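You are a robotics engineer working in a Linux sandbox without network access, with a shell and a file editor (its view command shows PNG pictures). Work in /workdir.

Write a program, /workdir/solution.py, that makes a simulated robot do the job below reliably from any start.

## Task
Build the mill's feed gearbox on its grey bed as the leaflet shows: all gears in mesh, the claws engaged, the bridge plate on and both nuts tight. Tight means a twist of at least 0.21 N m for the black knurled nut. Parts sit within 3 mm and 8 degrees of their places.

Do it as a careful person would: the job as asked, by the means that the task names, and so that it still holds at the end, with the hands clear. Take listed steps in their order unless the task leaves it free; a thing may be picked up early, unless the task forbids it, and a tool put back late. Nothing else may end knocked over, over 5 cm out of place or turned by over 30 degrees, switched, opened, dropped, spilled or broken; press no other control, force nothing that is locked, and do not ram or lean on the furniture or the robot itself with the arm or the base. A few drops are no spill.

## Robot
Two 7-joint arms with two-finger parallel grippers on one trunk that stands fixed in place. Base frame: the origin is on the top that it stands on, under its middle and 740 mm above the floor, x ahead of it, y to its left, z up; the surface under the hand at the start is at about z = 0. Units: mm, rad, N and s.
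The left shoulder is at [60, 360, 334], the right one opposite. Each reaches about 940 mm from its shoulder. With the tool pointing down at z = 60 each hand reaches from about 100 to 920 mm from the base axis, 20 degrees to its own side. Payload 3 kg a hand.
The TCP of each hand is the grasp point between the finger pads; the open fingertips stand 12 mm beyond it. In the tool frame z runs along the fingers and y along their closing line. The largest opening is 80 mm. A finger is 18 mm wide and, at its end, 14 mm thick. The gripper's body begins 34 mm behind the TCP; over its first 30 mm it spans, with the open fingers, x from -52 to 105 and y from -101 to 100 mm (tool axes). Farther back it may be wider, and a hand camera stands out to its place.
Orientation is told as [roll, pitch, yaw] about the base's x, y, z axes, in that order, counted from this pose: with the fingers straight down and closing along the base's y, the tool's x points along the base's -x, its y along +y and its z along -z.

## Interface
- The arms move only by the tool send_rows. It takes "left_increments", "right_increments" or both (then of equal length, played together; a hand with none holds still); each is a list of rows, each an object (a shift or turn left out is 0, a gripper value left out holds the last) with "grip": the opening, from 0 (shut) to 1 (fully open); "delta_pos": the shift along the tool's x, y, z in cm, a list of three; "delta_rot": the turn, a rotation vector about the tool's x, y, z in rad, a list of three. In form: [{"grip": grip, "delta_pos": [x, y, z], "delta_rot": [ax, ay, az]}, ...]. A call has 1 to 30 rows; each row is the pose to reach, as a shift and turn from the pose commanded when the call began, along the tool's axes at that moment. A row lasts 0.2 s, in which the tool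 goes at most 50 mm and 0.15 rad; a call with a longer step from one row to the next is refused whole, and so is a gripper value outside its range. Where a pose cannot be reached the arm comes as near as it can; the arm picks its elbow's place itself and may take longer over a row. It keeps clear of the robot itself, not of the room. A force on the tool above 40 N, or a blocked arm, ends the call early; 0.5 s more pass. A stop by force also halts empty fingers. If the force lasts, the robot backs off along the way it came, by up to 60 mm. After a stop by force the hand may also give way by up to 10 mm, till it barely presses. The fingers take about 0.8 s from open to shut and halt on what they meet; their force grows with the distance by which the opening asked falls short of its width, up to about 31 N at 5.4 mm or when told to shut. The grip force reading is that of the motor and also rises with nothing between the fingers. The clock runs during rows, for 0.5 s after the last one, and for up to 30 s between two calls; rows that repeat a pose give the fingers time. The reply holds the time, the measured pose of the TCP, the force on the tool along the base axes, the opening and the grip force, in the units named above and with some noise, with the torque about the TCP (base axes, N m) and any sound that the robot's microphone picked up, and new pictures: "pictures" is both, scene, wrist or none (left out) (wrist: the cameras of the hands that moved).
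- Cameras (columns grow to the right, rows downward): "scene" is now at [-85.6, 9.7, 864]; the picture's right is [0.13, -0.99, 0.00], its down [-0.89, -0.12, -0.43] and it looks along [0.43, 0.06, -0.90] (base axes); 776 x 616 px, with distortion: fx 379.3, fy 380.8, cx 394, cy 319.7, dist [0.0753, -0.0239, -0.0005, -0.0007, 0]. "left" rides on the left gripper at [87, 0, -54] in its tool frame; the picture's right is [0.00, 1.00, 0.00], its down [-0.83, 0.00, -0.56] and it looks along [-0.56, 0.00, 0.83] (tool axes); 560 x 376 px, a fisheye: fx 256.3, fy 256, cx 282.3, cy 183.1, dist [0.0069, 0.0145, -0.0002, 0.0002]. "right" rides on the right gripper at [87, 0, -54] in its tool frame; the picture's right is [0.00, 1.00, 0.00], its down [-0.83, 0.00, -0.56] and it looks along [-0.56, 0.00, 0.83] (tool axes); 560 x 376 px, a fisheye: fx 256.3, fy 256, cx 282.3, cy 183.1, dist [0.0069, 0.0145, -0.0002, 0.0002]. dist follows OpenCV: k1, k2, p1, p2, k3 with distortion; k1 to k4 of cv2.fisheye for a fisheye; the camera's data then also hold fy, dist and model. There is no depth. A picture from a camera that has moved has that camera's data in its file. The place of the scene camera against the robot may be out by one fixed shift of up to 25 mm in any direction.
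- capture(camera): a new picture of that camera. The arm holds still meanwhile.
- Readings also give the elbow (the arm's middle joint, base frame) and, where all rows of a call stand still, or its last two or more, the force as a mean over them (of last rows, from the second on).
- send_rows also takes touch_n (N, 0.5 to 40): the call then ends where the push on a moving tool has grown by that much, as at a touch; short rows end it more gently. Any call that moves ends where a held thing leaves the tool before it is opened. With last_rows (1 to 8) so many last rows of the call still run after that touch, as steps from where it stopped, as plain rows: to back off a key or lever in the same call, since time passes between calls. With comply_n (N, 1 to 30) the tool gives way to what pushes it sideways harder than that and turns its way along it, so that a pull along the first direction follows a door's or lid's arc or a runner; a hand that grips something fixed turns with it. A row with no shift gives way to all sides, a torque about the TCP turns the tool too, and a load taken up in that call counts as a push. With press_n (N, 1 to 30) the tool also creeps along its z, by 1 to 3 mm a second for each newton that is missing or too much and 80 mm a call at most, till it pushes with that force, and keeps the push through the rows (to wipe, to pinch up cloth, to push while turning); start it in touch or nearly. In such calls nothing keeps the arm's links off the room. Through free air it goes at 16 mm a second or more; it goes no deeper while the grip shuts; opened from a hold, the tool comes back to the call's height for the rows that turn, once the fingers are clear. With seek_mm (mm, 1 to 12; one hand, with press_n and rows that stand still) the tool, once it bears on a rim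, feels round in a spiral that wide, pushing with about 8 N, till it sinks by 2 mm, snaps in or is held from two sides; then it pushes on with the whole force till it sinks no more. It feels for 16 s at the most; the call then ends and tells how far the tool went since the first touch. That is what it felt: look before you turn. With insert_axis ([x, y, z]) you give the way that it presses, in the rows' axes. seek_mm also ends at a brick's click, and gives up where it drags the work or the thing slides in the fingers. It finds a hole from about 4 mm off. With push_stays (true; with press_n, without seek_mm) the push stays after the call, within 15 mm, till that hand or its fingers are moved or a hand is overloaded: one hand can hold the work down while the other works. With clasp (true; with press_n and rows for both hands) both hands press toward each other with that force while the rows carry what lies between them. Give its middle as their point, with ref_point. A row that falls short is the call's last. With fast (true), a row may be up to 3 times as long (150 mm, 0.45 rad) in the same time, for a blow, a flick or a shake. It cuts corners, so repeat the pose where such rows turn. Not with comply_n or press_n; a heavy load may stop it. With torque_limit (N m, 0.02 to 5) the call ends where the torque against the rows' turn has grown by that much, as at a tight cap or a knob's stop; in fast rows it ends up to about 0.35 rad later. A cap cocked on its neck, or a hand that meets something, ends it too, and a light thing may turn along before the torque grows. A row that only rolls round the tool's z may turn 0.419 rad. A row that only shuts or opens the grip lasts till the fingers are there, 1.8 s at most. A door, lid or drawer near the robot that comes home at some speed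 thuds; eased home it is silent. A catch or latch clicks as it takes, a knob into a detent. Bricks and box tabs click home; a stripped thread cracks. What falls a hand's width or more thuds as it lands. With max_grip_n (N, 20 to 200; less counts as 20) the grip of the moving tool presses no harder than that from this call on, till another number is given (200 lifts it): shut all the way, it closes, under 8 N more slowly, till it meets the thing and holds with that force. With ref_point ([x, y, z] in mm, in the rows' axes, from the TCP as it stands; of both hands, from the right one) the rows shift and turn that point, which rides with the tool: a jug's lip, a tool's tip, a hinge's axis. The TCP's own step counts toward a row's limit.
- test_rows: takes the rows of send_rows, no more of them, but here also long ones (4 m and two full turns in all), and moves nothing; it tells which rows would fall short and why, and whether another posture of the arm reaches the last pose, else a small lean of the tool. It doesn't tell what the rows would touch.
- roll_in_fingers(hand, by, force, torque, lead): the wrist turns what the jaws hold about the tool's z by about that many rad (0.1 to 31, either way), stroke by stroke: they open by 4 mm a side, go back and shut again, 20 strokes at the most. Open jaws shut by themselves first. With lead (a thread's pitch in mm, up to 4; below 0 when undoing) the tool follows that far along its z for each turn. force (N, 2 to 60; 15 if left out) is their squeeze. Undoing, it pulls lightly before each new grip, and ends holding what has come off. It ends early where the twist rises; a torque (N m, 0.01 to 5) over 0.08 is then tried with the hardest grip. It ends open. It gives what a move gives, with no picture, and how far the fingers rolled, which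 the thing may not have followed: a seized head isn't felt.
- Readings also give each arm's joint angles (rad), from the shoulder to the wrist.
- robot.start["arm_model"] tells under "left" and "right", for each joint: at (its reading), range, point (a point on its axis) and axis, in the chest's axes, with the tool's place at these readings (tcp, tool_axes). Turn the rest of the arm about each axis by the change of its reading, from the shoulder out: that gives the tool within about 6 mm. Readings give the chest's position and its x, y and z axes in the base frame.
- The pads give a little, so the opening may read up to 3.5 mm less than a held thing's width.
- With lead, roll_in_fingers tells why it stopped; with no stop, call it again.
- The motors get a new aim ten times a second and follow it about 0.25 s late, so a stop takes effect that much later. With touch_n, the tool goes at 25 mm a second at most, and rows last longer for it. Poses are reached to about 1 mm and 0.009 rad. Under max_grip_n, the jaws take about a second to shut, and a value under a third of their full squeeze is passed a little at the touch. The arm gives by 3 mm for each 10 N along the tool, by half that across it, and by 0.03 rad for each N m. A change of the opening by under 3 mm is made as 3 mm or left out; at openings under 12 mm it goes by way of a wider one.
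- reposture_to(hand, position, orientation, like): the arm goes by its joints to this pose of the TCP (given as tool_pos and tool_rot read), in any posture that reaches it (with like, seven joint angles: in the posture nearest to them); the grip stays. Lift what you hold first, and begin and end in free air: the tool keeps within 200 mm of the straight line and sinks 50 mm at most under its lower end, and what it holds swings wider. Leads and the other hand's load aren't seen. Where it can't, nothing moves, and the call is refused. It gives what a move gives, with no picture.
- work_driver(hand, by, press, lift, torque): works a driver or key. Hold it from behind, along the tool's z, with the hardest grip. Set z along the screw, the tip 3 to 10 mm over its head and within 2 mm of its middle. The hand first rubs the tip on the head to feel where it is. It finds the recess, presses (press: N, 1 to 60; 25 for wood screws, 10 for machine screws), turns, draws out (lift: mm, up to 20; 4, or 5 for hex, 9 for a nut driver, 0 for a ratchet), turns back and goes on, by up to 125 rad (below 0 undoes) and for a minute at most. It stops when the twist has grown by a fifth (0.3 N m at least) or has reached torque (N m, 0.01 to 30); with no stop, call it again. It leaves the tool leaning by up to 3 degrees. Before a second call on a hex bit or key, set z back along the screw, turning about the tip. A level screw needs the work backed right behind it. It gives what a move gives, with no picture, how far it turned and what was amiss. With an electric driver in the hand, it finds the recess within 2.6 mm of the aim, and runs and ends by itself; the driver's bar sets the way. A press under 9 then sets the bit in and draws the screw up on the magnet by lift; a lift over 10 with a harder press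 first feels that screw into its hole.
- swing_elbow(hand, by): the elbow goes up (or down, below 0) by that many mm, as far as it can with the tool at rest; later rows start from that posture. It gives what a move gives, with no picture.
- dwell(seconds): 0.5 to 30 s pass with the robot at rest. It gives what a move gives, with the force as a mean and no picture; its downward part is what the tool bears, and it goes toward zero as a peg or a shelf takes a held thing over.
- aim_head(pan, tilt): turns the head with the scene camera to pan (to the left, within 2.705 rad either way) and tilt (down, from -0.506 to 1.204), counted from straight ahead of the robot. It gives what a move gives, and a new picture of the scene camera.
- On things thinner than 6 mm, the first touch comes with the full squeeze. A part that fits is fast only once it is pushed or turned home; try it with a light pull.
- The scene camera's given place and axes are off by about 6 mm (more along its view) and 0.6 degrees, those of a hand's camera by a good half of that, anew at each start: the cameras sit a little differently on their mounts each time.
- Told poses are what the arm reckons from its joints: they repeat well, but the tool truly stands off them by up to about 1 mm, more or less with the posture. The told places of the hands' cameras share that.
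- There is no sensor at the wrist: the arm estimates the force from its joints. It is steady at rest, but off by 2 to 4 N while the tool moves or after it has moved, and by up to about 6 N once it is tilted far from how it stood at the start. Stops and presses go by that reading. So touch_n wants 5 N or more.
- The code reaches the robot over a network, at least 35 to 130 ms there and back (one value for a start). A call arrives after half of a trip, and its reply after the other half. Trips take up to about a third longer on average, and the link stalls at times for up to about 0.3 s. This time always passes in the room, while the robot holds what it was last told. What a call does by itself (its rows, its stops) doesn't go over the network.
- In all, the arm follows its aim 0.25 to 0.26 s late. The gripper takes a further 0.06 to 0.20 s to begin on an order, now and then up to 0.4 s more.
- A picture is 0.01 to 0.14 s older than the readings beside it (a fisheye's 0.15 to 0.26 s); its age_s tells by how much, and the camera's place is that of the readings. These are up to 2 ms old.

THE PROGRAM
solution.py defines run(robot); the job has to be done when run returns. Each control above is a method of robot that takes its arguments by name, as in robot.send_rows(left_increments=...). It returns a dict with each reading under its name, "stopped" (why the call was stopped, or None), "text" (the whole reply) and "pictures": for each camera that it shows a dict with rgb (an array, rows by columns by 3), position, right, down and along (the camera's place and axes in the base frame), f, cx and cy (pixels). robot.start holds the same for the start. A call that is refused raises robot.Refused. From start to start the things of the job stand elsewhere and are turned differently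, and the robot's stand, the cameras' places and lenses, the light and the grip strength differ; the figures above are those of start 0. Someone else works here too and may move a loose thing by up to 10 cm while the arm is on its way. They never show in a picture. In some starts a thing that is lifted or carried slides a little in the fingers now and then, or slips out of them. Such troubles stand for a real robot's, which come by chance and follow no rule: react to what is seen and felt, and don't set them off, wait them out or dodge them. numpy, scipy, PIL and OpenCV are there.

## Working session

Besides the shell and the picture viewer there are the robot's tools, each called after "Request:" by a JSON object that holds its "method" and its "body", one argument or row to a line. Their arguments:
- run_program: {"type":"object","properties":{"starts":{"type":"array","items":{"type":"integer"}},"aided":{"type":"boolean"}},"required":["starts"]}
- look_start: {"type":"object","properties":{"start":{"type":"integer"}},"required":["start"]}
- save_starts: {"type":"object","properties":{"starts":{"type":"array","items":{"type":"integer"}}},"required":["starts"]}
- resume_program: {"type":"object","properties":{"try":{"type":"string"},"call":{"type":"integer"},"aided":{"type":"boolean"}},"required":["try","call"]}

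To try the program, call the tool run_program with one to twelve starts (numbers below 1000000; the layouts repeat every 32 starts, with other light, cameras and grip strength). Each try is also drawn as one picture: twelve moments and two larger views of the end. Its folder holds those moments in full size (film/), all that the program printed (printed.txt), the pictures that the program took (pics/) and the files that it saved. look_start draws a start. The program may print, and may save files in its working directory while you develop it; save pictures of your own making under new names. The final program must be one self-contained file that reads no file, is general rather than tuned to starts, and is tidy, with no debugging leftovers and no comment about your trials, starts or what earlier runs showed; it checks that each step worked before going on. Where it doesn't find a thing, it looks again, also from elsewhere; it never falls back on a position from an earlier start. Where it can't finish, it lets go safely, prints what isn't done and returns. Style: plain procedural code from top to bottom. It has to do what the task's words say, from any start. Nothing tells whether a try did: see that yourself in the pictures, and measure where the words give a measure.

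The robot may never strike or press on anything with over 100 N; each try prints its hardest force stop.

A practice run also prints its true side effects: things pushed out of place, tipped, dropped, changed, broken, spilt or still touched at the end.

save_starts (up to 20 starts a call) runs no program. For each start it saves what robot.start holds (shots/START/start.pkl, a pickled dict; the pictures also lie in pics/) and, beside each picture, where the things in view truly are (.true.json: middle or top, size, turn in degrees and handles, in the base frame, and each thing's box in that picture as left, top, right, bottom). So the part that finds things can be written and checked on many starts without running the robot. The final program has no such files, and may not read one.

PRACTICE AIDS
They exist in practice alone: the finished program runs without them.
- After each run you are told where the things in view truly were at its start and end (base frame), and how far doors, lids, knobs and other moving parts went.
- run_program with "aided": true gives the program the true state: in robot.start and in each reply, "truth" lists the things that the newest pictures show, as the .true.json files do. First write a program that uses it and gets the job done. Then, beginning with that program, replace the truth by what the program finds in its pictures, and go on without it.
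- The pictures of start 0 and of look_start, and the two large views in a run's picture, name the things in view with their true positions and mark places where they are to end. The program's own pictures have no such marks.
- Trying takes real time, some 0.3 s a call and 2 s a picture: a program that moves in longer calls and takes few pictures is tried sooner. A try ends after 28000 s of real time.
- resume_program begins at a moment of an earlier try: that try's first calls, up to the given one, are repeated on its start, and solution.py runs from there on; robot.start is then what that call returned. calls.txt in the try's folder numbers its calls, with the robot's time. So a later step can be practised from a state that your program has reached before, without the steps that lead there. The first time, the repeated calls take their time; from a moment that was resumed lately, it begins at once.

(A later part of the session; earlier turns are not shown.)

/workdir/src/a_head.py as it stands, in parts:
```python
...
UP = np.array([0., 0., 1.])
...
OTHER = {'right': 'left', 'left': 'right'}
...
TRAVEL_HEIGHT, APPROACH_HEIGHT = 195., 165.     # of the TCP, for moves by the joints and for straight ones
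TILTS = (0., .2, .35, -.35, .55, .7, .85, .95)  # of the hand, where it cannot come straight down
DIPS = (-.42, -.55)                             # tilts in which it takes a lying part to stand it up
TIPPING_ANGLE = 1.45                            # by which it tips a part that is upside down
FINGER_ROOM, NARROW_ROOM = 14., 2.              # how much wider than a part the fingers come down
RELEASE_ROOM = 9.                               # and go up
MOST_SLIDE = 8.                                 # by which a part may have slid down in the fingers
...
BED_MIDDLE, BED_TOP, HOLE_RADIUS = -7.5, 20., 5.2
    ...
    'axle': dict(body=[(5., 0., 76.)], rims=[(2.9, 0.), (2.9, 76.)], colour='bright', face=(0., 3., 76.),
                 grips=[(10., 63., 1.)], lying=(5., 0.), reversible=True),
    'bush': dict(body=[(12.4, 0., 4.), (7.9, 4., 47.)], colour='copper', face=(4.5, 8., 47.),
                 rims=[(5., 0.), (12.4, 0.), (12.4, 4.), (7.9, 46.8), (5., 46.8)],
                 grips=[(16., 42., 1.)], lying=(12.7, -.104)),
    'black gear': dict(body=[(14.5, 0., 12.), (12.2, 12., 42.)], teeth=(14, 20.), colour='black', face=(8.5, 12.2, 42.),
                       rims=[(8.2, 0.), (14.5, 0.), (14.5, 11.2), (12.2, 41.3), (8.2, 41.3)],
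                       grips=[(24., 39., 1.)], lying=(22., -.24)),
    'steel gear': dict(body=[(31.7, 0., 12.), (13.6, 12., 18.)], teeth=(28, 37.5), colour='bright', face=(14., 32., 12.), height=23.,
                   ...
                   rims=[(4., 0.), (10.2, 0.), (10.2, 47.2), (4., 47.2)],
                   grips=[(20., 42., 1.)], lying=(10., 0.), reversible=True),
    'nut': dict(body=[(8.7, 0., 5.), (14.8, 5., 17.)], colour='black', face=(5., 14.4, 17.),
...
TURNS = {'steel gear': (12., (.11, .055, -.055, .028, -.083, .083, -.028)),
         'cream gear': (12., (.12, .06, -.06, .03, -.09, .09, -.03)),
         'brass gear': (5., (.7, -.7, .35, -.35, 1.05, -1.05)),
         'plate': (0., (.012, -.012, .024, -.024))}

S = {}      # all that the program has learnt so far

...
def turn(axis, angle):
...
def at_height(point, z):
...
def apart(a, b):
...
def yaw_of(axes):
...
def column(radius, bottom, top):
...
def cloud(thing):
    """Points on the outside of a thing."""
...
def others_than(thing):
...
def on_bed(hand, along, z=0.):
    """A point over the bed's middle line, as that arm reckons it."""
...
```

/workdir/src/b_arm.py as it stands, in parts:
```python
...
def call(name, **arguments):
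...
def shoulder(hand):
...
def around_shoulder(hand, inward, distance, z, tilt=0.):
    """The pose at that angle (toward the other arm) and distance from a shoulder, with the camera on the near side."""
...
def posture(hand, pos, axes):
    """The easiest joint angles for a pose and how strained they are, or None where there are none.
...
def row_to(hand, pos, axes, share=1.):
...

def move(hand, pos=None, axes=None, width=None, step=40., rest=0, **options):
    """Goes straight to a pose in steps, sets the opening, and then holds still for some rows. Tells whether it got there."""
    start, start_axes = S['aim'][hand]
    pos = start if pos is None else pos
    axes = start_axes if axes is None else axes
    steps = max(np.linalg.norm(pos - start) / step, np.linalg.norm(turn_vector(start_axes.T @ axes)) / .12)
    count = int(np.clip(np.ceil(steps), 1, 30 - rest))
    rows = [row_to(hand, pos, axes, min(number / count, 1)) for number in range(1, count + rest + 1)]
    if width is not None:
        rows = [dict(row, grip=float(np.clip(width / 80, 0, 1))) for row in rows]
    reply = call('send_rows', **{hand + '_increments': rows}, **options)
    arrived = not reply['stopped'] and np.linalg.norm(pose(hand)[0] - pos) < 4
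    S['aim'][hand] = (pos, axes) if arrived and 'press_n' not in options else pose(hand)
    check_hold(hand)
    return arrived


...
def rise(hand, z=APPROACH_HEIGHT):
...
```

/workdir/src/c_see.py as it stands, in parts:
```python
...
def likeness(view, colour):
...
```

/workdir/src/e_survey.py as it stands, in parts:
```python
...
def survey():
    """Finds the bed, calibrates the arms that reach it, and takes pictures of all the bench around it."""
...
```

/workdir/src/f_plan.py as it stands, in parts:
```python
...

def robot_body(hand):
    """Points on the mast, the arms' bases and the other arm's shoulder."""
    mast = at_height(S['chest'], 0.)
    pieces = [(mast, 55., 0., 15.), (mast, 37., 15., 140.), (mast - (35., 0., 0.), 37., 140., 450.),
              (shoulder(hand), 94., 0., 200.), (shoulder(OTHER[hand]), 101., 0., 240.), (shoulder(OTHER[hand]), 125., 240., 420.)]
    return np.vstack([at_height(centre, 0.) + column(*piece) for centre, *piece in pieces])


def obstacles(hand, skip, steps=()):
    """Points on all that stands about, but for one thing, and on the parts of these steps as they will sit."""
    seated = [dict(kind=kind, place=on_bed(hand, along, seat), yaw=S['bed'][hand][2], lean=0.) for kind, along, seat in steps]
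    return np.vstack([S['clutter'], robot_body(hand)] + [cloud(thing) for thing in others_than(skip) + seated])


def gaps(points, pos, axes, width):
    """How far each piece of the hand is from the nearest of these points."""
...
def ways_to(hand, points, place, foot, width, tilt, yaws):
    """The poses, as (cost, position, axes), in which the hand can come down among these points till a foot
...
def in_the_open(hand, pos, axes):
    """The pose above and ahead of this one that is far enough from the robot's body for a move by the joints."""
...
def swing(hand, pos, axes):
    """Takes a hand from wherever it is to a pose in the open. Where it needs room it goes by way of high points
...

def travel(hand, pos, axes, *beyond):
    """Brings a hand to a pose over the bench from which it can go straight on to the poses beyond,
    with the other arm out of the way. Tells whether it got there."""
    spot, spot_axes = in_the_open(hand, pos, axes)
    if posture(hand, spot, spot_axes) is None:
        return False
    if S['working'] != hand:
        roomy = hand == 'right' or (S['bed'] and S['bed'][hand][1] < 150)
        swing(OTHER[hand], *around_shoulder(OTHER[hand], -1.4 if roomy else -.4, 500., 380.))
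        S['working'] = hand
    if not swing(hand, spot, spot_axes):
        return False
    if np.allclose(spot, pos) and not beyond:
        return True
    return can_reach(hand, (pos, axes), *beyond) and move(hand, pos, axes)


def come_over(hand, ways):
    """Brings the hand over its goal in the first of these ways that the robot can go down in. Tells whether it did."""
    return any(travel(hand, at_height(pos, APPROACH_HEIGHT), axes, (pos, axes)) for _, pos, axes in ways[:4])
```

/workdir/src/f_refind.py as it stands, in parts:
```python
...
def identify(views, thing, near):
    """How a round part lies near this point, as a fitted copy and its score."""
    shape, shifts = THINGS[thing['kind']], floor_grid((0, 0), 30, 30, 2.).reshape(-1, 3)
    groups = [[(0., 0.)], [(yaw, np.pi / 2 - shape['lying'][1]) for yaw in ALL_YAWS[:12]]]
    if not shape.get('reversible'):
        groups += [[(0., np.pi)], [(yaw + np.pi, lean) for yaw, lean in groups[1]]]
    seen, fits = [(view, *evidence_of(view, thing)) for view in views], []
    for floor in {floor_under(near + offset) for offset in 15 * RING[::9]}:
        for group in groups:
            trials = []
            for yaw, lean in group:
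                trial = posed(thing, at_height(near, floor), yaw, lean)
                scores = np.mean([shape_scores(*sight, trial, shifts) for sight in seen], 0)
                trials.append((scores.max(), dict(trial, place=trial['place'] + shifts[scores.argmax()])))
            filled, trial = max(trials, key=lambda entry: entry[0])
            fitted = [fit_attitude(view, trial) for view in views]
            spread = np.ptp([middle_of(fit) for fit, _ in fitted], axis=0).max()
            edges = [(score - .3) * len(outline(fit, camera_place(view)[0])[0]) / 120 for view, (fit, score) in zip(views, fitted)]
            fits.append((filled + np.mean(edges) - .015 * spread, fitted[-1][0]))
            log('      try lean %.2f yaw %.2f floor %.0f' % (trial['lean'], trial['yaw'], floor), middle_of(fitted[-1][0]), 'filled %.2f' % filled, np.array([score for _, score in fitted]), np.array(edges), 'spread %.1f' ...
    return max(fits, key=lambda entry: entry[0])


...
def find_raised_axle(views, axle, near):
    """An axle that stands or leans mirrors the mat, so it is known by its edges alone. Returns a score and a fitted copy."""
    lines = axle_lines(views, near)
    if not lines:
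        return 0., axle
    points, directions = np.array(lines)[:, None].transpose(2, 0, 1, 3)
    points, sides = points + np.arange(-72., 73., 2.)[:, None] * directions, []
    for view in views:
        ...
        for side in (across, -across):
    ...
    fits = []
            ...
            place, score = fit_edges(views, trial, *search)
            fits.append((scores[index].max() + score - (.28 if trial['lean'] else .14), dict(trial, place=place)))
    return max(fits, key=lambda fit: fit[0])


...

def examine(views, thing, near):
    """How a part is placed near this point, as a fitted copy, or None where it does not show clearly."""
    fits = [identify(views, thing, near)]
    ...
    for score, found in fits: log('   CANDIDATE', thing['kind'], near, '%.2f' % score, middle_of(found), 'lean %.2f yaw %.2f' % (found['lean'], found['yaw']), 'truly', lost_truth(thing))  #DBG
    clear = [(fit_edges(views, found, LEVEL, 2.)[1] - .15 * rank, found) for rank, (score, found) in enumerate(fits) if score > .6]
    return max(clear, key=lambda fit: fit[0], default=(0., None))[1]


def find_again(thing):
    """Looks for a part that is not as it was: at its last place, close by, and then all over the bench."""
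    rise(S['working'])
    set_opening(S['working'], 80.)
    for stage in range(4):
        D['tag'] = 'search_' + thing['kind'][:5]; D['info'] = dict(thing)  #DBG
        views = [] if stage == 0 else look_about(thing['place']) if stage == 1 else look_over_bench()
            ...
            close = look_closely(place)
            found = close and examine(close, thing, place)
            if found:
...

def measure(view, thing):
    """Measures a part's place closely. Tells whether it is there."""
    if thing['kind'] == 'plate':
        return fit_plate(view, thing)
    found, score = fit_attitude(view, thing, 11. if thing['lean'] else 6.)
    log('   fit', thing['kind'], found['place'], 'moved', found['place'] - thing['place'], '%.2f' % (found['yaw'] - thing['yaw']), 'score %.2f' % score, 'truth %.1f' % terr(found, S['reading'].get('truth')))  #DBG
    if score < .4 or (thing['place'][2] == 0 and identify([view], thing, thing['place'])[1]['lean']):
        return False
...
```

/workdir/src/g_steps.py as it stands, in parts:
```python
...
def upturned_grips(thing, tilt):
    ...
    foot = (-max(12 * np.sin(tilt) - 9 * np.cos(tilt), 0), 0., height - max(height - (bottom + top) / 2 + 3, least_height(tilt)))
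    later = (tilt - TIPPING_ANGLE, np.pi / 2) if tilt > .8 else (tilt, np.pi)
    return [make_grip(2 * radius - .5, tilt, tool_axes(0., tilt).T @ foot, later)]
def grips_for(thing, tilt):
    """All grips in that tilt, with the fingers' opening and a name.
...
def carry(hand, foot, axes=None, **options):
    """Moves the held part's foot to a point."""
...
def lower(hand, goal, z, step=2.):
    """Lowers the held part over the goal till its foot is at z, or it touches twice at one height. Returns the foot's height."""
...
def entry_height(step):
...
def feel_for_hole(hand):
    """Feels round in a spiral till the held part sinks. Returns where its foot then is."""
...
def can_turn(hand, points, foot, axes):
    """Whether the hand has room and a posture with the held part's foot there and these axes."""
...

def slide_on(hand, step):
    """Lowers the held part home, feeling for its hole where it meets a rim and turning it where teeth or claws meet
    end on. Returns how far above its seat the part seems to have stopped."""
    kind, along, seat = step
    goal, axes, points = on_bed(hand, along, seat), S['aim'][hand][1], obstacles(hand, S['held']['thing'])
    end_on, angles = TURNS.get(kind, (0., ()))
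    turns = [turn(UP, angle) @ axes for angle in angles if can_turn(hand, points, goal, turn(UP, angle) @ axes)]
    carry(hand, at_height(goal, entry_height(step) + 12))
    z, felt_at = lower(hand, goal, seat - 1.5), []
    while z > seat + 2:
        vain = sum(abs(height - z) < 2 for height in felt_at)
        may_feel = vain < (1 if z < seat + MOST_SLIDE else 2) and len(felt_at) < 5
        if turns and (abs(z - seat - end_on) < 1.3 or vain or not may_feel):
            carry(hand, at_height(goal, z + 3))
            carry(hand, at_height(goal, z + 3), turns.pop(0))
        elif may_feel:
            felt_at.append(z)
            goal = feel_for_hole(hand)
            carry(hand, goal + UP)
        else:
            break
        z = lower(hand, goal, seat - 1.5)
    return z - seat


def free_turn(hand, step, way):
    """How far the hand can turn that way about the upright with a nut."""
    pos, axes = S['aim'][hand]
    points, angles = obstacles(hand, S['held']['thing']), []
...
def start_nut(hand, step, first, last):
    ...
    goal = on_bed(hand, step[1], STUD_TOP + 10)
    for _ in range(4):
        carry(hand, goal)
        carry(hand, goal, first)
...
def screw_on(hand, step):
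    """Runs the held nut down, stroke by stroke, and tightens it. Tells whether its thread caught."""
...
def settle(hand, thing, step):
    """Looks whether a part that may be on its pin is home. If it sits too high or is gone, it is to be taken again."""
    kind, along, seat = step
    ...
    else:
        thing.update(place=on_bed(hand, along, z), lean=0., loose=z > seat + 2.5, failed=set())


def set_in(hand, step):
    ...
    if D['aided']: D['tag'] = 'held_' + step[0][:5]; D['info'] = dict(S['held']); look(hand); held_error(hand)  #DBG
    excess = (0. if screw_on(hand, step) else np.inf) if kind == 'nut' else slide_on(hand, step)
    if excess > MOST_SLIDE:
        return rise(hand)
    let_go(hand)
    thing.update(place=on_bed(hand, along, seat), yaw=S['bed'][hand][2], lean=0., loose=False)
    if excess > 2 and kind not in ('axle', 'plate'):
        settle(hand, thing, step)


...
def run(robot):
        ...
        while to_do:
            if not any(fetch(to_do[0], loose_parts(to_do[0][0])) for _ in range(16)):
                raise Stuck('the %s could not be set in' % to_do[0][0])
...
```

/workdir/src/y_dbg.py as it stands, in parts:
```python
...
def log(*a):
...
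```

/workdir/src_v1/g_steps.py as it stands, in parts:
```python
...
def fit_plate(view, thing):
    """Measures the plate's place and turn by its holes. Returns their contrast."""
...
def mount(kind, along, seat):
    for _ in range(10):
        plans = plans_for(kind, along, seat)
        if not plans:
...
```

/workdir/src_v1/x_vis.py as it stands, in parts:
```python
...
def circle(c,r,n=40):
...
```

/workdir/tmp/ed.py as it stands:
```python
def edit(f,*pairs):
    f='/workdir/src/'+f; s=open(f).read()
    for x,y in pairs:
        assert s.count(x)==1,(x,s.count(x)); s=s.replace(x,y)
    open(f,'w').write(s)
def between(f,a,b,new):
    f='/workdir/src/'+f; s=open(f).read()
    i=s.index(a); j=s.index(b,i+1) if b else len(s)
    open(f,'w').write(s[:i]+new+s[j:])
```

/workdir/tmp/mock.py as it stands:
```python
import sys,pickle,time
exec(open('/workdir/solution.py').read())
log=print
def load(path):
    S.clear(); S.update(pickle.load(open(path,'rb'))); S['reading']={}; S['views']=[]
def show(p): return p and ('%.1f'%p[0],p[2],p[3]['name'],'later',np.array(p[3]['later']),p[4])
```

View /workdir/tmp/m.png

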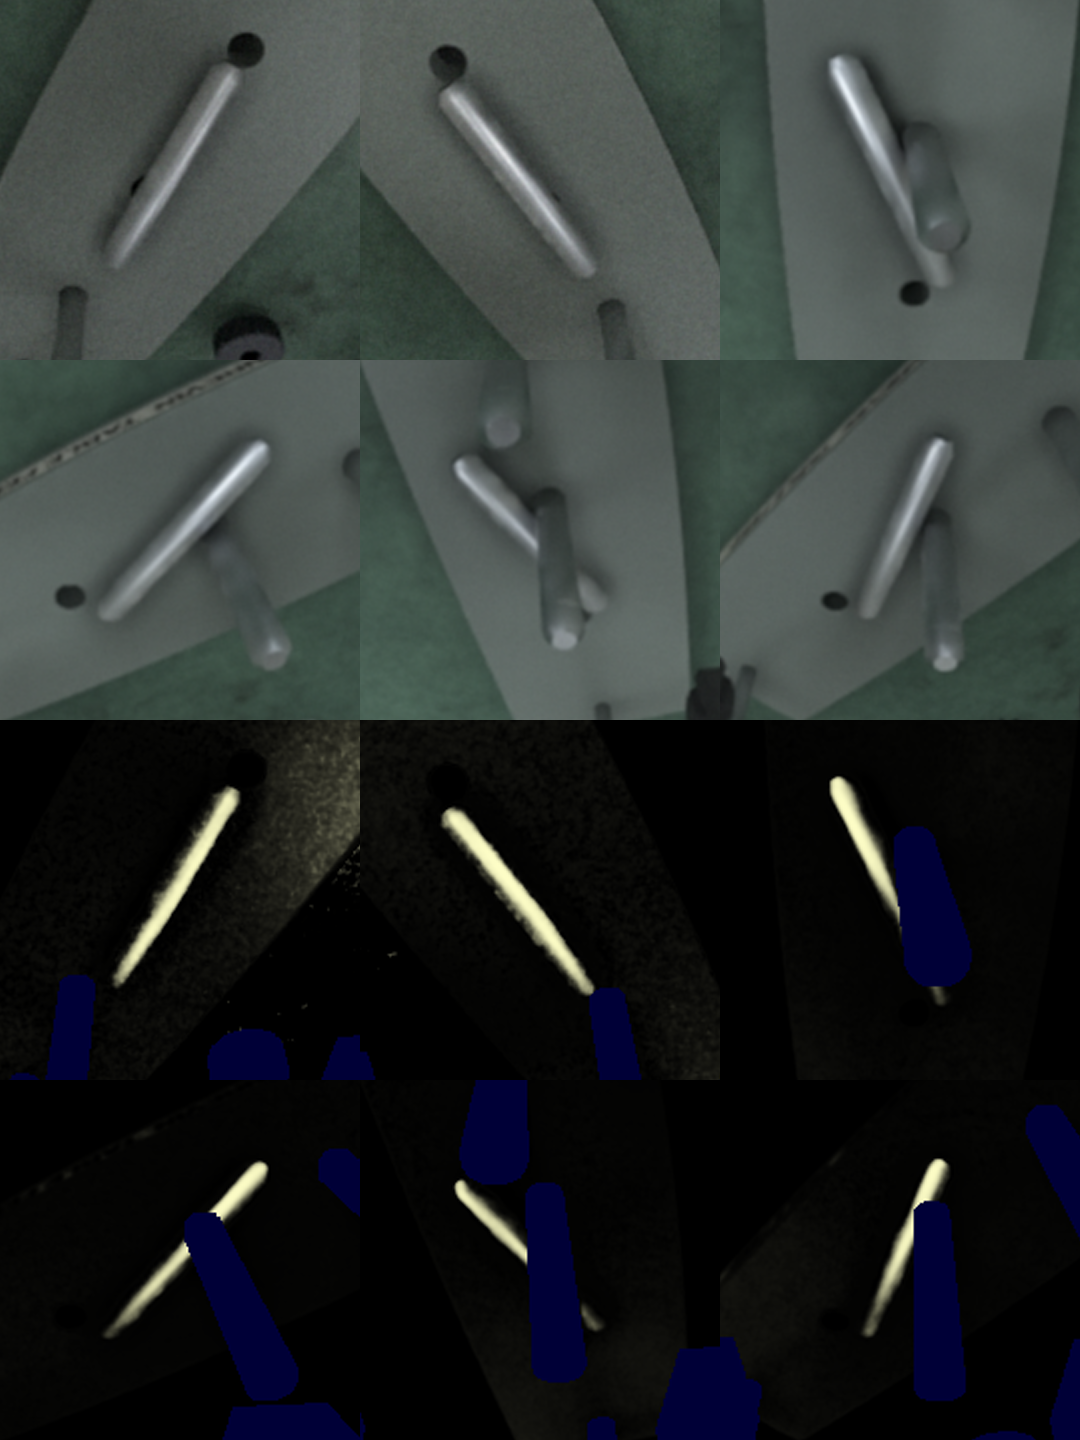

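```bash
cd /workdir && cat > tmp/e1.py <<'E'
exec(open('/workdir/tmp/ed.py').read())
edit('a_head.py',
 ("TILTS = (0., .2, .35, -.35, .55, .7, .85, .95)  # of the hand, where it cannot come straight down\nDIPS = (-.42, -.55)                             # tilts in which it takes a lying part to stand it up\nTIPPING_ANGLE = 1.45                            # by which it tips a part that is upside down\n",
  "TILTS = (0., .2, .35, -.35, .55, .7, .85, .95, 1.1)     # of the hand, where it cannot come straight down\nDIPS = (-.42, -.55)                             # tilts in which it takes a lying part to stand it up\n"),
 ("grips=[(10., 63., 1.)]","grips=[(10., 63., 1.1)]"),
 ("grips=[(16., 42., 1.)]","grips=[(16., 42., 1.1)]"),
 ("grips=[(24., 39., 1.)]","grips=[(24., 39., 1.1)]"),
 ("grips=[(20., 42., 1.)]","grips=[(20., 42., 1.1)]"),
)
edit('b_arm.py',
 ('''def move(hand, pos=None''','''def has_posture(hand, pos, axes):
    """Whether the robot has any posture for that pose which is clear of its own body."""
    return 'no clear posture' not in call('test_rows', **{hand + '_increments': [row_to(hand, pos, axes)]})['text']


def move(hand, pos=None'''))
edit('f_plan.py',
 ('''def robot_body(hand):''','''def robot_body(hand, margin):'''),
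 ('''(shoulder(hand), 94., 0., 200.), (shoulder(OTHER[hand]), 101., 0., 240.),''','''(shoulder(hand), 90., 0., 200.), (shoulder(OTHER[hand]), 90., 0., 240.),'''),
 ('''column(*piece) for centre, *piece in pieces])''','''column(radius + margin, *ends) for centre, radius, *ends in pieces])'''),
 ('''robot_body(hand)] +''','''robot_body(hand, 6. if steps else 0.)] +'''),
 ('''def travel(hand, pos, axes, *beyond):
    """Brings a hand to a pose over the bench from which it can go straight on to the poses beyond,
    with the other arm out of the way. Tells whether it got there."""
    spot, spot_axes = in_the_open(hand, pos, axes)
    if posture(hand, spot, spot_axes) is None:
        return False
    if S['working'] != hand:
        roomy = hand == 'right' or (S['bed'] and S['bed'][hand][1] < 150)
        swing(OTHER[hand], *around_shoulder(OTHER[hand], -1.4 if roomy else -.4, 500., 380.))
        S['working'] = hand
''','''def make_way_for(hand):
    if S['working'] != hand:
        roomy = hand == 'right' or (S['bed'] and S['bed'][hand][1] < 150)
        swing(OTHER[hand], *around_shoulder(OTHER[hand], -1.4 if roomy else -.4, 500., 380.))
        S['working'] = hand


def travel(hand, pos, axes, *beyond):
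    """Brings a hand to a pose over the bench from which it can go straight on to the poses beyond,
    with the other arm out of the way. Tells whether it got there."""
    spot, spot_axes = in_the_open(hand, pos, axes)
    if posture(hand, spot, spot_axes) is None:
        return False
    make_way_for(hand)
'''),
 ('''    return any(travel(hand, at_height(pos, APPROACH_HEIGHT), axes, (pos, axes)) for _, pos, axes in ways[:4])
''','''    tries = 0
    for _, pos, axes in ways:
        make_way_for(hand)
        if not has_posture(hand, pos, axes): log('   no posture', hand, pos, '%.2f' % yaw_of(axes))  #DBG
        if tries < 4 and has_posture(hand, pos, axes):
            tries += 1
            if travel(hand, at_height(pos, APPROACH_HEIGHT), axes, (pos, axes)):
                return True
    return False
'''))
edit('f_refind.py',
 ("fits.append((filled + np.mean(edges) - .015 * spread, fitted[-1][0]))","fits.append((filled + np.mean(edges) - .015 * spread - .035 * trial['lean'], fitted[-1][0]))"),
 ('''def examine(views, thing, near):
    """How a part is placed near this point, as a fitted copy, or None where it does not show clearly."""''','''def examine(views, thing, near, least_score):
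    """How a part is placed near this point, as a fitted copy, or None where it does not show clearly enough."""'''),
 ("if score > .6]","if score > least_score]"),
 ('''    """Looks for a part that is not as it was: at its last place, close by, and then all over the bench."""''',
  '''    """Looks for a part that is not as it was: at its last place, close by and all over the bench,
    and then once more for a fainter likeness."""'''),
 ("    for stage in range(4):\n","    for stage, least_score in [(stage, least_score) for least_score in (.55, .32) for stage in range(3)]:\n"),
 ("examine(close, thing, place)","examine(close, thing, place, least_score)"),
 ('''        return fit_plate(view, thing)
''','''        return fit_plate(view, thing)
    if thing['place'][2] > BED_TOP and not thing['lean']:
        return True
'''),
 ('''    """Measures a part's place closely. Tells whether it is there."""''','''    """Measures a part's place closely, unless it sits on a pin. Tells whether it is there."""'''))
edit('g_steps.py',
 ("later = (tilt - TIPPING_ANGLE, np.pi / 2) if tilt > .8 else (tilt, np.pi)","later = (max(tilt - np.pi / 2, -.4 - radius / 130), np.pi / 2) if tilt > .8 else (tilt, np.pi)"),
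 ("            for _ in range(4):\n                later","            for _ in range(10):\n                later"),
 ("for _ in range(16)):","for _ in range(30)):"),
)
E
python3 tmp/e1.py && python3 build.py dbg && grep -h "CANDIDATE" runs/0[3-4]*/log.txt | sed 's/  */ /g' | python3 -c "
import sys,re,numpy as np
T=[];F=[]
for l in sys.stdin:
    m=re.match(r' CANDIDATE (.*?) \[.*?\] (\S+) \[(.*?)\] lean (\S+) yaw \S+ truly (.*)',l)
    if not m: continue
    p=np.array(m[3].split(),float); tr=eval(m[5]); ok=any(np.linalg.norm(p-t[0])<8 for t in tr)
    (T if ok else F).append((float(m[2]),m[1][:5],float(m[4])))
print('true',sorted(T)[:25]); print('false',sorted(F)[::-1][:30])
"
```

```text
1739 lines
true [(0.38, '3 axl', 0.0), (0.39, 'axle', 1.57), (0.39, 'axle', 1.57), (0.4, '2 axl', 0.0), (0.4, 'axle', 1.57), (0.44, 'nut', 0.0), (0.45, 'axle', 1.14), (0.45, 'nut', 0.0), (0.46, 'nut', 0.0), (0.47, '0 axl', 0.0), (0.47, '1 axl', 0.0), (0.51, 'bush', 3.14), (0.52, 'axle', 1.57), (0.58, '0 axl', 0.0), (0.61, 'axle', 1.57), (0.63, 'axle', 0.0), (0.65, '0 axl', 1.57), (0.68, 'axle', 1.57), (0.73, 'steel', 3.14), (0.74, 'steel', 3.14), (0.75, 'steel', 3.14), (0.76, 'steel', 3.14), (0.77, 'steel', 3.14), (0.78, 'axle', 1.57), (0.79, '0 axl', 1.57)]
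false [(0.9, 'axle', 0.69), (0.66, 'axle', 1.37), (0.57, 'axle', 0.64), (0.49, '0 bus', 0.0), (0.48, 'axle', 1.12), (0.46, '1 axl', 0.0), (0.43, 'nut', 0.0), (0.43, 'axle', 1.57), (0.4, 'axle', 0.88), (0.4, '2 axl', 1.57), (0.39, 'steel', 1.57), (0.39, '3 axl', 1.57), (0.37, '3 axl', 1.57), (0.36, 'nut', 1.57), (0.35, '2 axl', 1.57), (0.35, '2 axl', 1.57), (0.34, '3 axl', 1.57), (0.33, 'axle', 1.57), (0.33, '1 axl', 1.57), (0.31, '0 axl', 1.57), (0.27, '2 axl', 1.57), (0.27, '1 axl', 1.57), (0.26, '1 axl', 1.57), (0.25, '3 axl', 1.57), (0.25, '2 axl', 1.57), (0.24, 'steel', 1.57), (0.24, 'nut', 3.14), (0.24, 'nut', 1.57), (0.23, '0 axl', 0.0), (0.22, 'nut', 1.57)]
```

```bash
cd /workdir && cat > tmp/e1.py <<'E'
exec(open('/workdir/tmp/ed.py').read())
edit('f_refind.py',("(.28 if trial['lean'] else .14)","(.33 if trial['lean'] else .19)"))
edit('a_head.py',
 ('''S = {}      # all''','''# How high these parts may perch on their pins and still look as if they were home.
PERCHES = {'brass gear': 5., 'nut': 7.}

S = {}      # all'''))
between('g_steps.py','def slide_on','def free_turn','''def slide_on(hand, step):
    """Lowers the held part home, feeling for its hole where it meets a rim and turning it where teeth or claws meet
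    end on. Tells whether it is home. One that has slid down in the fingers seems a little high; if it could be
    perched there, several turns must have changed nothing."""
    kind, along, seat = step
    goal, axes, points = on_bed(hand, along, seat), S['aim'][hand][1], obstacles(hand, S['held']['thing'])
    end_on, angles = TURNS.get(kind, (0., ()))
    turns = [turn(UP, angle) @ axes for angle in angles if can_turn(hand, points, goal, turn(UP, angle) @ axes)]
    carry(hand, at_height(goal, entry_height(step) + 12))
    z, felt_at, turned_at = lower(hand, goal, seat - 1.5), [], []
    while z > seat + 2:
        vain = sum(abs(height - z) < 2 for height in felt_at)
        may_feel = vain < (1 if z < seat + MOST_SLIDE else 2) and len(felt_at) < 5
        if turns and (abs(z - seat - end_on) < 1.3 or vain or not may_feel):
            turned_at.append(z)
            carry(hand, at_height(goal, z + 3))
            carry(hand, at_height(goal, z + 3), turns.pop(0))
        elif may_feel:
            felt_at.append(z)
            goal = feel_for_hole(hand)
            carry(hand, goal + UP)
        else:
            return z < seat + MOST_SLIDE and (kind not in PERCHES or sum(abs(height - z) < 2 for height in turned_at) >= 3)
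        z = lower(hand, goal, seat - 1.5)
    return True


''')
edit('g_steps.py',
 ('''    """Looks whether a part that may be on its pin is home. If it sits too high or is gone, it is to be taken again."""''',
  '''    """Looks whether a part that was lost over its pin has fallen home. If not, it is to be taken again."""'''),
 ('''    else:
        thing.update(place=on_bed(hand, along, z), lean=0.''','''    else:
        z = max(z, seat + PERCHES.get(kind, 0.))
        thing.update(place=on_bed(hand, along, z), lean=0.'''),
 ('''    excess = (0. if screw_on(hand, step) else np.inf) if kind == 'nut' else slide_on(hand, step)
    if excess > MOST_SLIDE:
        return rise(hand)
''','''    if not (screw_on if kind == 'nut' else slide_on)(hand, step):
        return rise(hand)
'''),
 ('''    if excess > 2 and kind not in ('axle', 'plate'):
        settle(hand, thing, step)
''',''))
E
python3 tmp/e1.py && python3 build.py dbg && cat > tmp/o1.py <<'E'
exec(open('/workdir/tmp/mock.py').read())
for path,kind,near in [('042_start122','nut',(165,313)),('042_start140','spacer',(184,290)),('042_start140','pillar',(214,377)),('042_start124','bush',(70,250))]:
    load('/workdir/runs/%s/survey.state'%path)
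    th=[t for t in S['things'] if t['kind']==kind and apart(t['place'],near)<6][0]
    print(path,kind,S['bed'],[(t['kind'][:5],t['place'][:2].round()) for t in S['things'] if apart(t['place'],near)<150])
    S['things']=[t for t in S['things'] if t['kind']!='axle']
    for hand in S['hands']:
        pts=obstacles(hand,th)
        for tilt in TILTS:
            for g in grips_for(th,tilt):
                for shift in (0,-10,10,-20,20):
                    w=ways_to(hand,pts,th['place'],g['foot']+(0,shift,0),min(g['opening']+2*abs(shift),80),tilt,np.arange(0,6.28,.06))
                    if w: print('  ',hand,tilt,g['risk'],shift,len(w),'%.1f yaw %.2f'%(w[0][0],yaw_of(w[0][2])),gaps(robot_body(hand,0),w[0][1],w[0][2],80).round(),gaps(np.vstack([cloud(t) for t in others_than(th)]),w[0][1],w[0][2],g['opening']+2*abs(shift)).round())
E
python3 tmp/o1.py
```

```text
1742 lines
042_start122 nut {'right': array([267.12, 157.73,   1.57]), 'left': array([267.71, 156.84,   1.57])} [('stud', array([268., 257.])), ('stand', array([240., 395.])), ('axle', array([231., 356.])), ('axle', array([240., 395.])), ('axle', array([249., 434.])), ('nut', array([166., 313.]))]
042_start140 spacer {'right': array([266.36, 257.98,   1.57]), 'left': array([266.89, 257.65,   1.57])} [('bed', array([267., 250.])), ('lugs', array([267., 250.])), ('stud', array([267., 358.])), ('pilla', array([216., 376.])), ('space', array([184., 290.]))]
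   left 0.7 0.0 0 10 27.2 yaw -1.00 [20. 25. 26. 26. 66.  1. 40.] [ 7.  7. 11.  9.  6. 44. 28.]
   left 0.7 0.0 10 2 36.3 yaw -1.12 [13. 20. 21. 21. 60.  0. 33.] [ 6.  7. 11. 11.  7. 44. 28.]
   left 0.7 0.0 20 5 19.4 yaw -0.40 [38. 36. 37. 37. 78.  2. 52.] [15. 10. 11.  9.  6. 54. 19.]
   left 0.85 0.0 10 2 35.1 yaw -1.42 [ 1.  8. 17.  7. 44.  9. 29.] [ 6.  5.  6.  6.  1. 42.  6.]
   left 0.85 0.0 20 3 31.5 yaw -1.42 [ 1.  6. 14.  7. 41.  4. 29.] [ 6.  5.  8.  6.  9. 43. 16.]
   left 0.95 0.0 10 2 33.9 yaw -1.48 [ 2.  6. 18.  6. 43. 16. 34.] [ 6.  4.  3.  2.  3. 42. 13.]
   left 0.95 0.0 20 2 29.0 yaw -1.36 [ 4. 11. 19. 16. 46.  9. 42.] [ 5.  4.  5.  2.  4. 42.  7.]
042_start140 pillar {'right': array([266.36, 257.98,   1.57]), 'left': array([266.89, 257.65,   1.57])} [('bed', array([267., 250.])), ('lugs', array([267., 250.])), ('stud', array([267., 358.])), ('axle', array([245., 501.])), ('pilla', array([216., 376.])), ('space', array([184., 290.]))]
   left 0.85 0.0 0 2 22.0 yaw 1.14 [15. 14. 26.  5. 47. 30. 33.] [ 7.  5.  5.  2. 28. 32. 15.]
   left 0.85 0.0 -10 1 22.5 yaw 1.14 [ 7.  7. 18.  1. 47. 20. 27.] [ 7.  5. 15.  2. 28. 42. 18.]
   left 0.85 0.0 -20 1 26.1 yaw 1.14 [ 5.  7. 18.  1. 41. 15. 27.] [ 7.  5. 24.  2. 28. 52. 27.]
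   left 0.95 0.0 0 5 16.0 yaw 1.14 [15. 15. 26.  9. 49. 30. 37.] [ 7.  5.  7.  6. 21. 32.  8.]
   left 0.95 0.0 -10 4 15.5 yaw 1.14 [ 7.  9. 24.  5. 47. 25. 36.] [ 7.  5. 15.  6. 21. 42. 17.]
   left 0.95 0.0 -20 4 15.4 yaw 1.08 [ 9.  9. 20.  9. 47. 17. 36.] [ 7.  4. 21.  4. 19. 51. 20.]
   left 0.95 0.0 20 2 28.4 yaw 1.38 [28. 18. 37.  1. 53. 62. 36.] [ 0.  8. 17. 17. 24. 25. 16.]
   left 1.1 0.0 0 5 12.2 yaw 1.26 [10. 15. 28.  7. 43. 40. 41.] [ 8.  7. 16. 11. 11. 32. 11.]
   left 1.1 0.0 -10 5 13.0 yaw 1.14 [ 7. 14. 28. 12. 47. 33. 46.] [ 7.  5. 15. 10.  9. 42. 11.]
   left 1.1 0.0 -20 6 13.9 yaw 1.08 [ 9. 12. 27. 16. 50. 23. 51.] [ 8.  4. 16.  9.  8. 51. 11.]
   left 1.1 0.0 20 2 19.0 yaw 1.44 [29. 19. 38.  5. 53. 65. 41.] [ 3. 14. 22.  2. 11. 35. 11.]
   right -0.35 0.0 20 2 26.7 yaw -3.40 [43. 41. 31. 31. 22. 83. 28.] [11. 22.  2. 17. 60.  2. 41.]
   right -0.35 12.0 10 3 21.8 yaw -3.10 [52. 50. 41. 41. 26. 92. 34.] [15. 21.  1. 11. 63.  8. 51.]
   right -0.35 12.0 20 5 22.5 yaw -3.40 [43. 41. 32. 32. 21. 83. 25.] [15. 25.  5. 17. 67.  2. 50.]
042_start124 bush {'right': array([266.94, -42.7 ,   1.57]), 'left': array([266.95, -42.48,   1.57])} [('axle', array([141., 161.])), ('bush', array([ 70., 250.]))]
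   left 0.95 0.0 0 3 15.6 yaw -1.36 [13. 22. 28. 28. 58.  1. 23.] [51. 49. 29. 29.  9. 91. 24.]
   left 0.95 0.0 -10 4 15.0 yaw -1.42 [13. 23. 28. 29. 59.  1. 19.] [49. 47. 27. 27.  7. 89. 24.]
   left 0.95 0.0 10 9 12.3 yaw -1.24 [ 9. 19. 26. 26. 57.  3. 39.] [56. 54. 34. 34. 12. 96. 25.]
   left 0.95 0.0 -20 5 15.6 yaw -1.48 [12. 22. 29. 29. 59.  2. 15.] [46. 44. 24. 24.  5. 86. 24.]
   left 0.95 0.0 20 9 12.3 yaw -1.24 [ 9. 19. 26. 26. 57.  3. 29.] [56. 54. 34. 34. 12. 96. 25.]
   left 1.1 0.0 0 8 13.6 yaw -1.18 [ 8. 23. 30. 30. 57. 11. 47.] [48. 45. 25. 25.  3. 87. 11.]
   left 1.1 0.0 -10 7 13.6 yaw -1.24 [ 9. 24. 31. 31. 58. 11. 49.] [47. 44. 24. 24.  2. 86. 12.]
   left 1.1 0.0 10 10 13.5 yaw -1.24 [ 8. 24. 31. 31. 53. 12. 39.] [47. 44. 24. 24.  2. 86. 12.]
   left 1.1 0.0 -20 7 12.8 yaw -1.24 [12. 25. 31. 32. 58. 11. 54.] [47. 44. 24. 24.  2. 86. 12.]
   left 1.1 0.0 20 10 13.3 yaw -1.24 [ 8. 24. 31. 31. 50. 15. 29.] [47. 44. 24. 24.  2. 86. 12.]
```

```bash
cd /workdir && grep -E "^left (bush|spacer|pillar)" runs/043_start122/log.txt; python3 tmp/seq.py 12 28 26
```

```text
left bush -0.55 z 45 | nnnnnnnnnnnn           |
left bush -0.35 z 44 |  nnnnnnnnnn            |
left bush  0.00 z 42 |                        |
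left bush  0.35 z 44 |              nnnnnnnnnn|
left bush  0.55 z 45 |n            nnnnnnnnnnn|
left bush  0.70 z 45 |n           nnnnnnnnnnnn|
left bush  0.85 z 45 |nn          nnnnnnnnnnnn|
left bush  0.95 z 44 |nn         nnnnnnnnnnnnn|
left bush  1.10 z 43 |nnn        nnnnnnnynnnnn|
left bush  1.25 z 42 |nnn        nnnnnnnyynnnn|
left bush  1.45 z 51 |nnn        nnnnnnnnynnnn|
left spacer -0.55 z 29 |   nnnnnyaayyynnnn      |
left spacer -0.35 z 28 |   nnnnnAAaAAnnnnn      |
left spacer  0.00 z 26 |nnnnnnnnnnnnnnnnnnnnnnnn|
left spacer  0.35 z 28 |nnnnnn         nnnnnnnnn|
left spacer  0.55 z 29 |nnnnnn         nnnnnnnnn|
left spacer  0.70 z 29 |nynnnn         nnnnnnnnn|
left spacer  0.85 z 29 |yynnnn         nnnnyyyyy|
left spacer  0.95 z 28 |yynnnnn        nnnnyyyyy|
left spacer  1.10 z 31 |yynnnnn       nnnnnnyyyy|
left spacer  1.25 z 40 |yynnnnn       nnnnnyyyyy|
left spacer  1.45 z 51 |yynnnnn       nnnnnyyyyy|
left pillar -0.55 z 45 |     nnnnaanyyaaannnn   |
left pillar -0.35 z 44 |     nnnnnaaaaaannnnn   |
left pillar  0.00 z 42 |nnnnnnnnnnnaaAAannnnnnnn|
left pillar  0.35 z 44 |nnnnnnnnn        nnnnnnn|
left pillar  0.55 z 45 |nnnyannnn        nnnnayn|
left pillar  0.70 z 45 |yyyyynnnn        nnnnyyy|
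left pillar  0.85 z 45 |yyyyynnnn        nnnnyyy|
left pillar  0.95 z 44 |yyyyynnnn        nnnnyyy|
left pillar  1.10 z 43 |yyyyyynnn       nnnnyyyy|
left pillar  1.25 z 42 |yyyyyynnn       nnnnyyyy|
left pillar  1.45 z 51 |yyyyyynnnn      nnnnyyyy|
L12 13s EARLY spacer [184. 290.] NONE now spacer [184. 290.] 33 l t0.70; EARLY pillar [216. 376.] NONE now pillar [216. 376.] NONE; pillar [216. 376.] 18 l t1.10
L28 14s EARLY bush [ 70. 250.] NONE now bush [ 70. 250.] NONE; EARLY plate [334. -80.] NONE now plate [334. -80.] NONE; bush [ 70. 250.] 21 l t0.95; steel  [  94. -226.] 25 r t0.85 detour; plate [334. -80.] NONE
L26 15s EARLY nut [166. 313.] NONE now nut [166. 313.] NONE; nut [166. 313.] NONE
```

```bash
cd /workdir && cat > tmp/lay.py <<'E'
exec(open('/workdir/tmp/mock.py').read())
ims=[]
for path in sys.argv[1:]:
    load('/workdir/runs/%s/survey.state'%path)
    by=S['bed'][S['hands'][0]][1]; k=.9
    im=np.full((int(760*k),int(1100*k),3),255,np.uint8)
    def P(p): return (int((by+550-p[1])*k),int((700-p[0])*k))
    for p in S['clutter']: cv2.circle(im,P(p),1,(200,int(max(0,220-p[2]*2)),200),-1)
    for p in robot_body('left',0): cv2.circle(im,P(p),1,(150,150,150),-1)
    for t in S['things']:
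        cv2.polylines(im,[cv2.convexHull(np.array([P(p) for p in cloud(t)]))],True,(0,0,200) if t['loose'] else (0,0,0),1)
        cv2.putText(im,t['kind'][:5],P(t['place']),0,.4,(200,0,0))
    cv2.putText(im,path,(5,15),0,.5,(0,0,0)); ims.append(im)
cv2.imwrite('/workdir/tmp/m.png',np.vstack(ims))
E
python3 tmp/lay.py 042_start124 042_start122; grep -E "stock plate|later" runs/042_start124/log.txt; grep -i "plate" runs/042_start124/printed.txt | head
```

```text
stock plate [334.   -80.48   0.  ] 0.84 err 1.1
later bush [ 70.   249.52   0.  ] None
later plate [334.   -80.48   0.  ] None
Stopped: no way to take the bush. Not done: bush, black gear, steel gear, spacer, brass gear, cream gear, pillar, pillar, plate, nut, nut.
```

View /workdir/tmp/m.png

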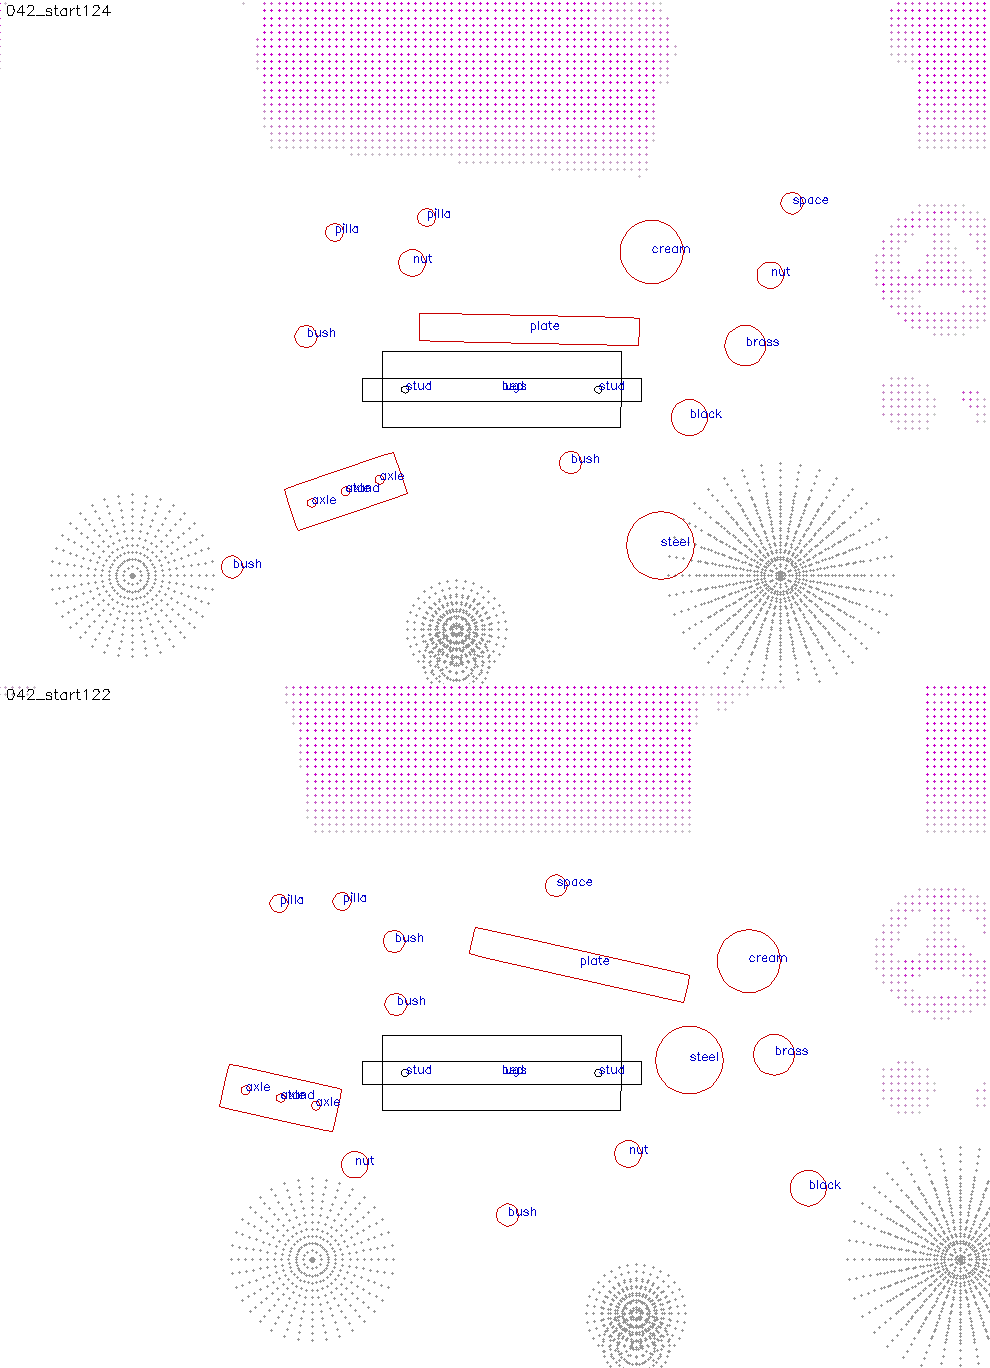

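```bash
cd /workdir && ls shots | head -40 | tr '\n' ' '; python3 - <<'E'
import json,glob,numpy as np
for s in range(32):
    T={}
    for f in glob.glob(f'/workdir/shots/{s}/**/*.true.json',recursive=True):
        d=json.load(open(f)); d=d['things'] if isinstance(d,dict) and 'things' in d else d
        for t in d:
            if 'centre' in t: T[(t['name'],*t['centre'][:2])]=t
    bed=[t for t in T.values() if 'bed' in t['name']]; pl=[t for t in T.values() if 'plate' in t['name']]
    print(s,len(T),[(t['centre'][:2],t.get('yaw')) for t in bed[:1]+pl[:1]])
E
```

```text
0 1 10 11 12 13 14 15 16 17 18 19 2 20 21 22 23 24 25 26 27 28 29 3 30 31 4 5 6 7 8 9 0 16 [([503.0, -209.0], 91.0)]
1 16 [([354.0, -166.0], -85.0)]
2 16 [([419.0, -54.0], -73.0)]
3 16 [([397.0, -26.0], -85.0)]
4 16 [([340.0, -57.0], -92.0)]
5 16 [([341.0, -51.0], -89.0)]
6 16 [([383.0, 108.0], -88.0)]
7 16 [([336.0, 31.0], -92.0)]
8 16 [([429.0, -13.0], -101.0)]
9 16 [([460.0, 0.0], -107.0)]
10 16 [([402.0, -21.0], -87.0)]
11 16 [([375.0, 117.0], -98.0)]
12 16 [([392.0, 287.0], 91.0)]
13 16 [([398.0, -59.0], -89.0)]
14 16 [([88.0, 60.0], -91.0)]
15 16 [([470.0, 251.0], 0.0)]
16 16 [([389.0, 11.0], -82.0)]
17 16 [([354.0, -166.0], -91.0)]
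18 16 [([348.0, 97.0], 95.0)]
19 16 [([365.0, -147.0], 92.0)]
20 16 [([349.0, -109.0], -95.0)]
21 16 [([362.0, 540.0], -103.0)]
22 16 [([362.0, -100.0], -94.0)]
23 16 [([357.0, 26.0], -85.0)]
24 16 [([399.0, 1.0], -83.0)]
25 16 [([349.0, 41.0], -74.0)]
26 16 [([387.0, 62.0], -102.0)]
27 16 [([362.0, -102.0], 92.0)]
28 14 [([335.0, -81.0], -91.0)]
29 16 [([446.0, 21.0], 85.0)]
30 16 [([433.0, -15.0], -118.0)]
31 16 [([386.0, 145.0], -91.0)]
```

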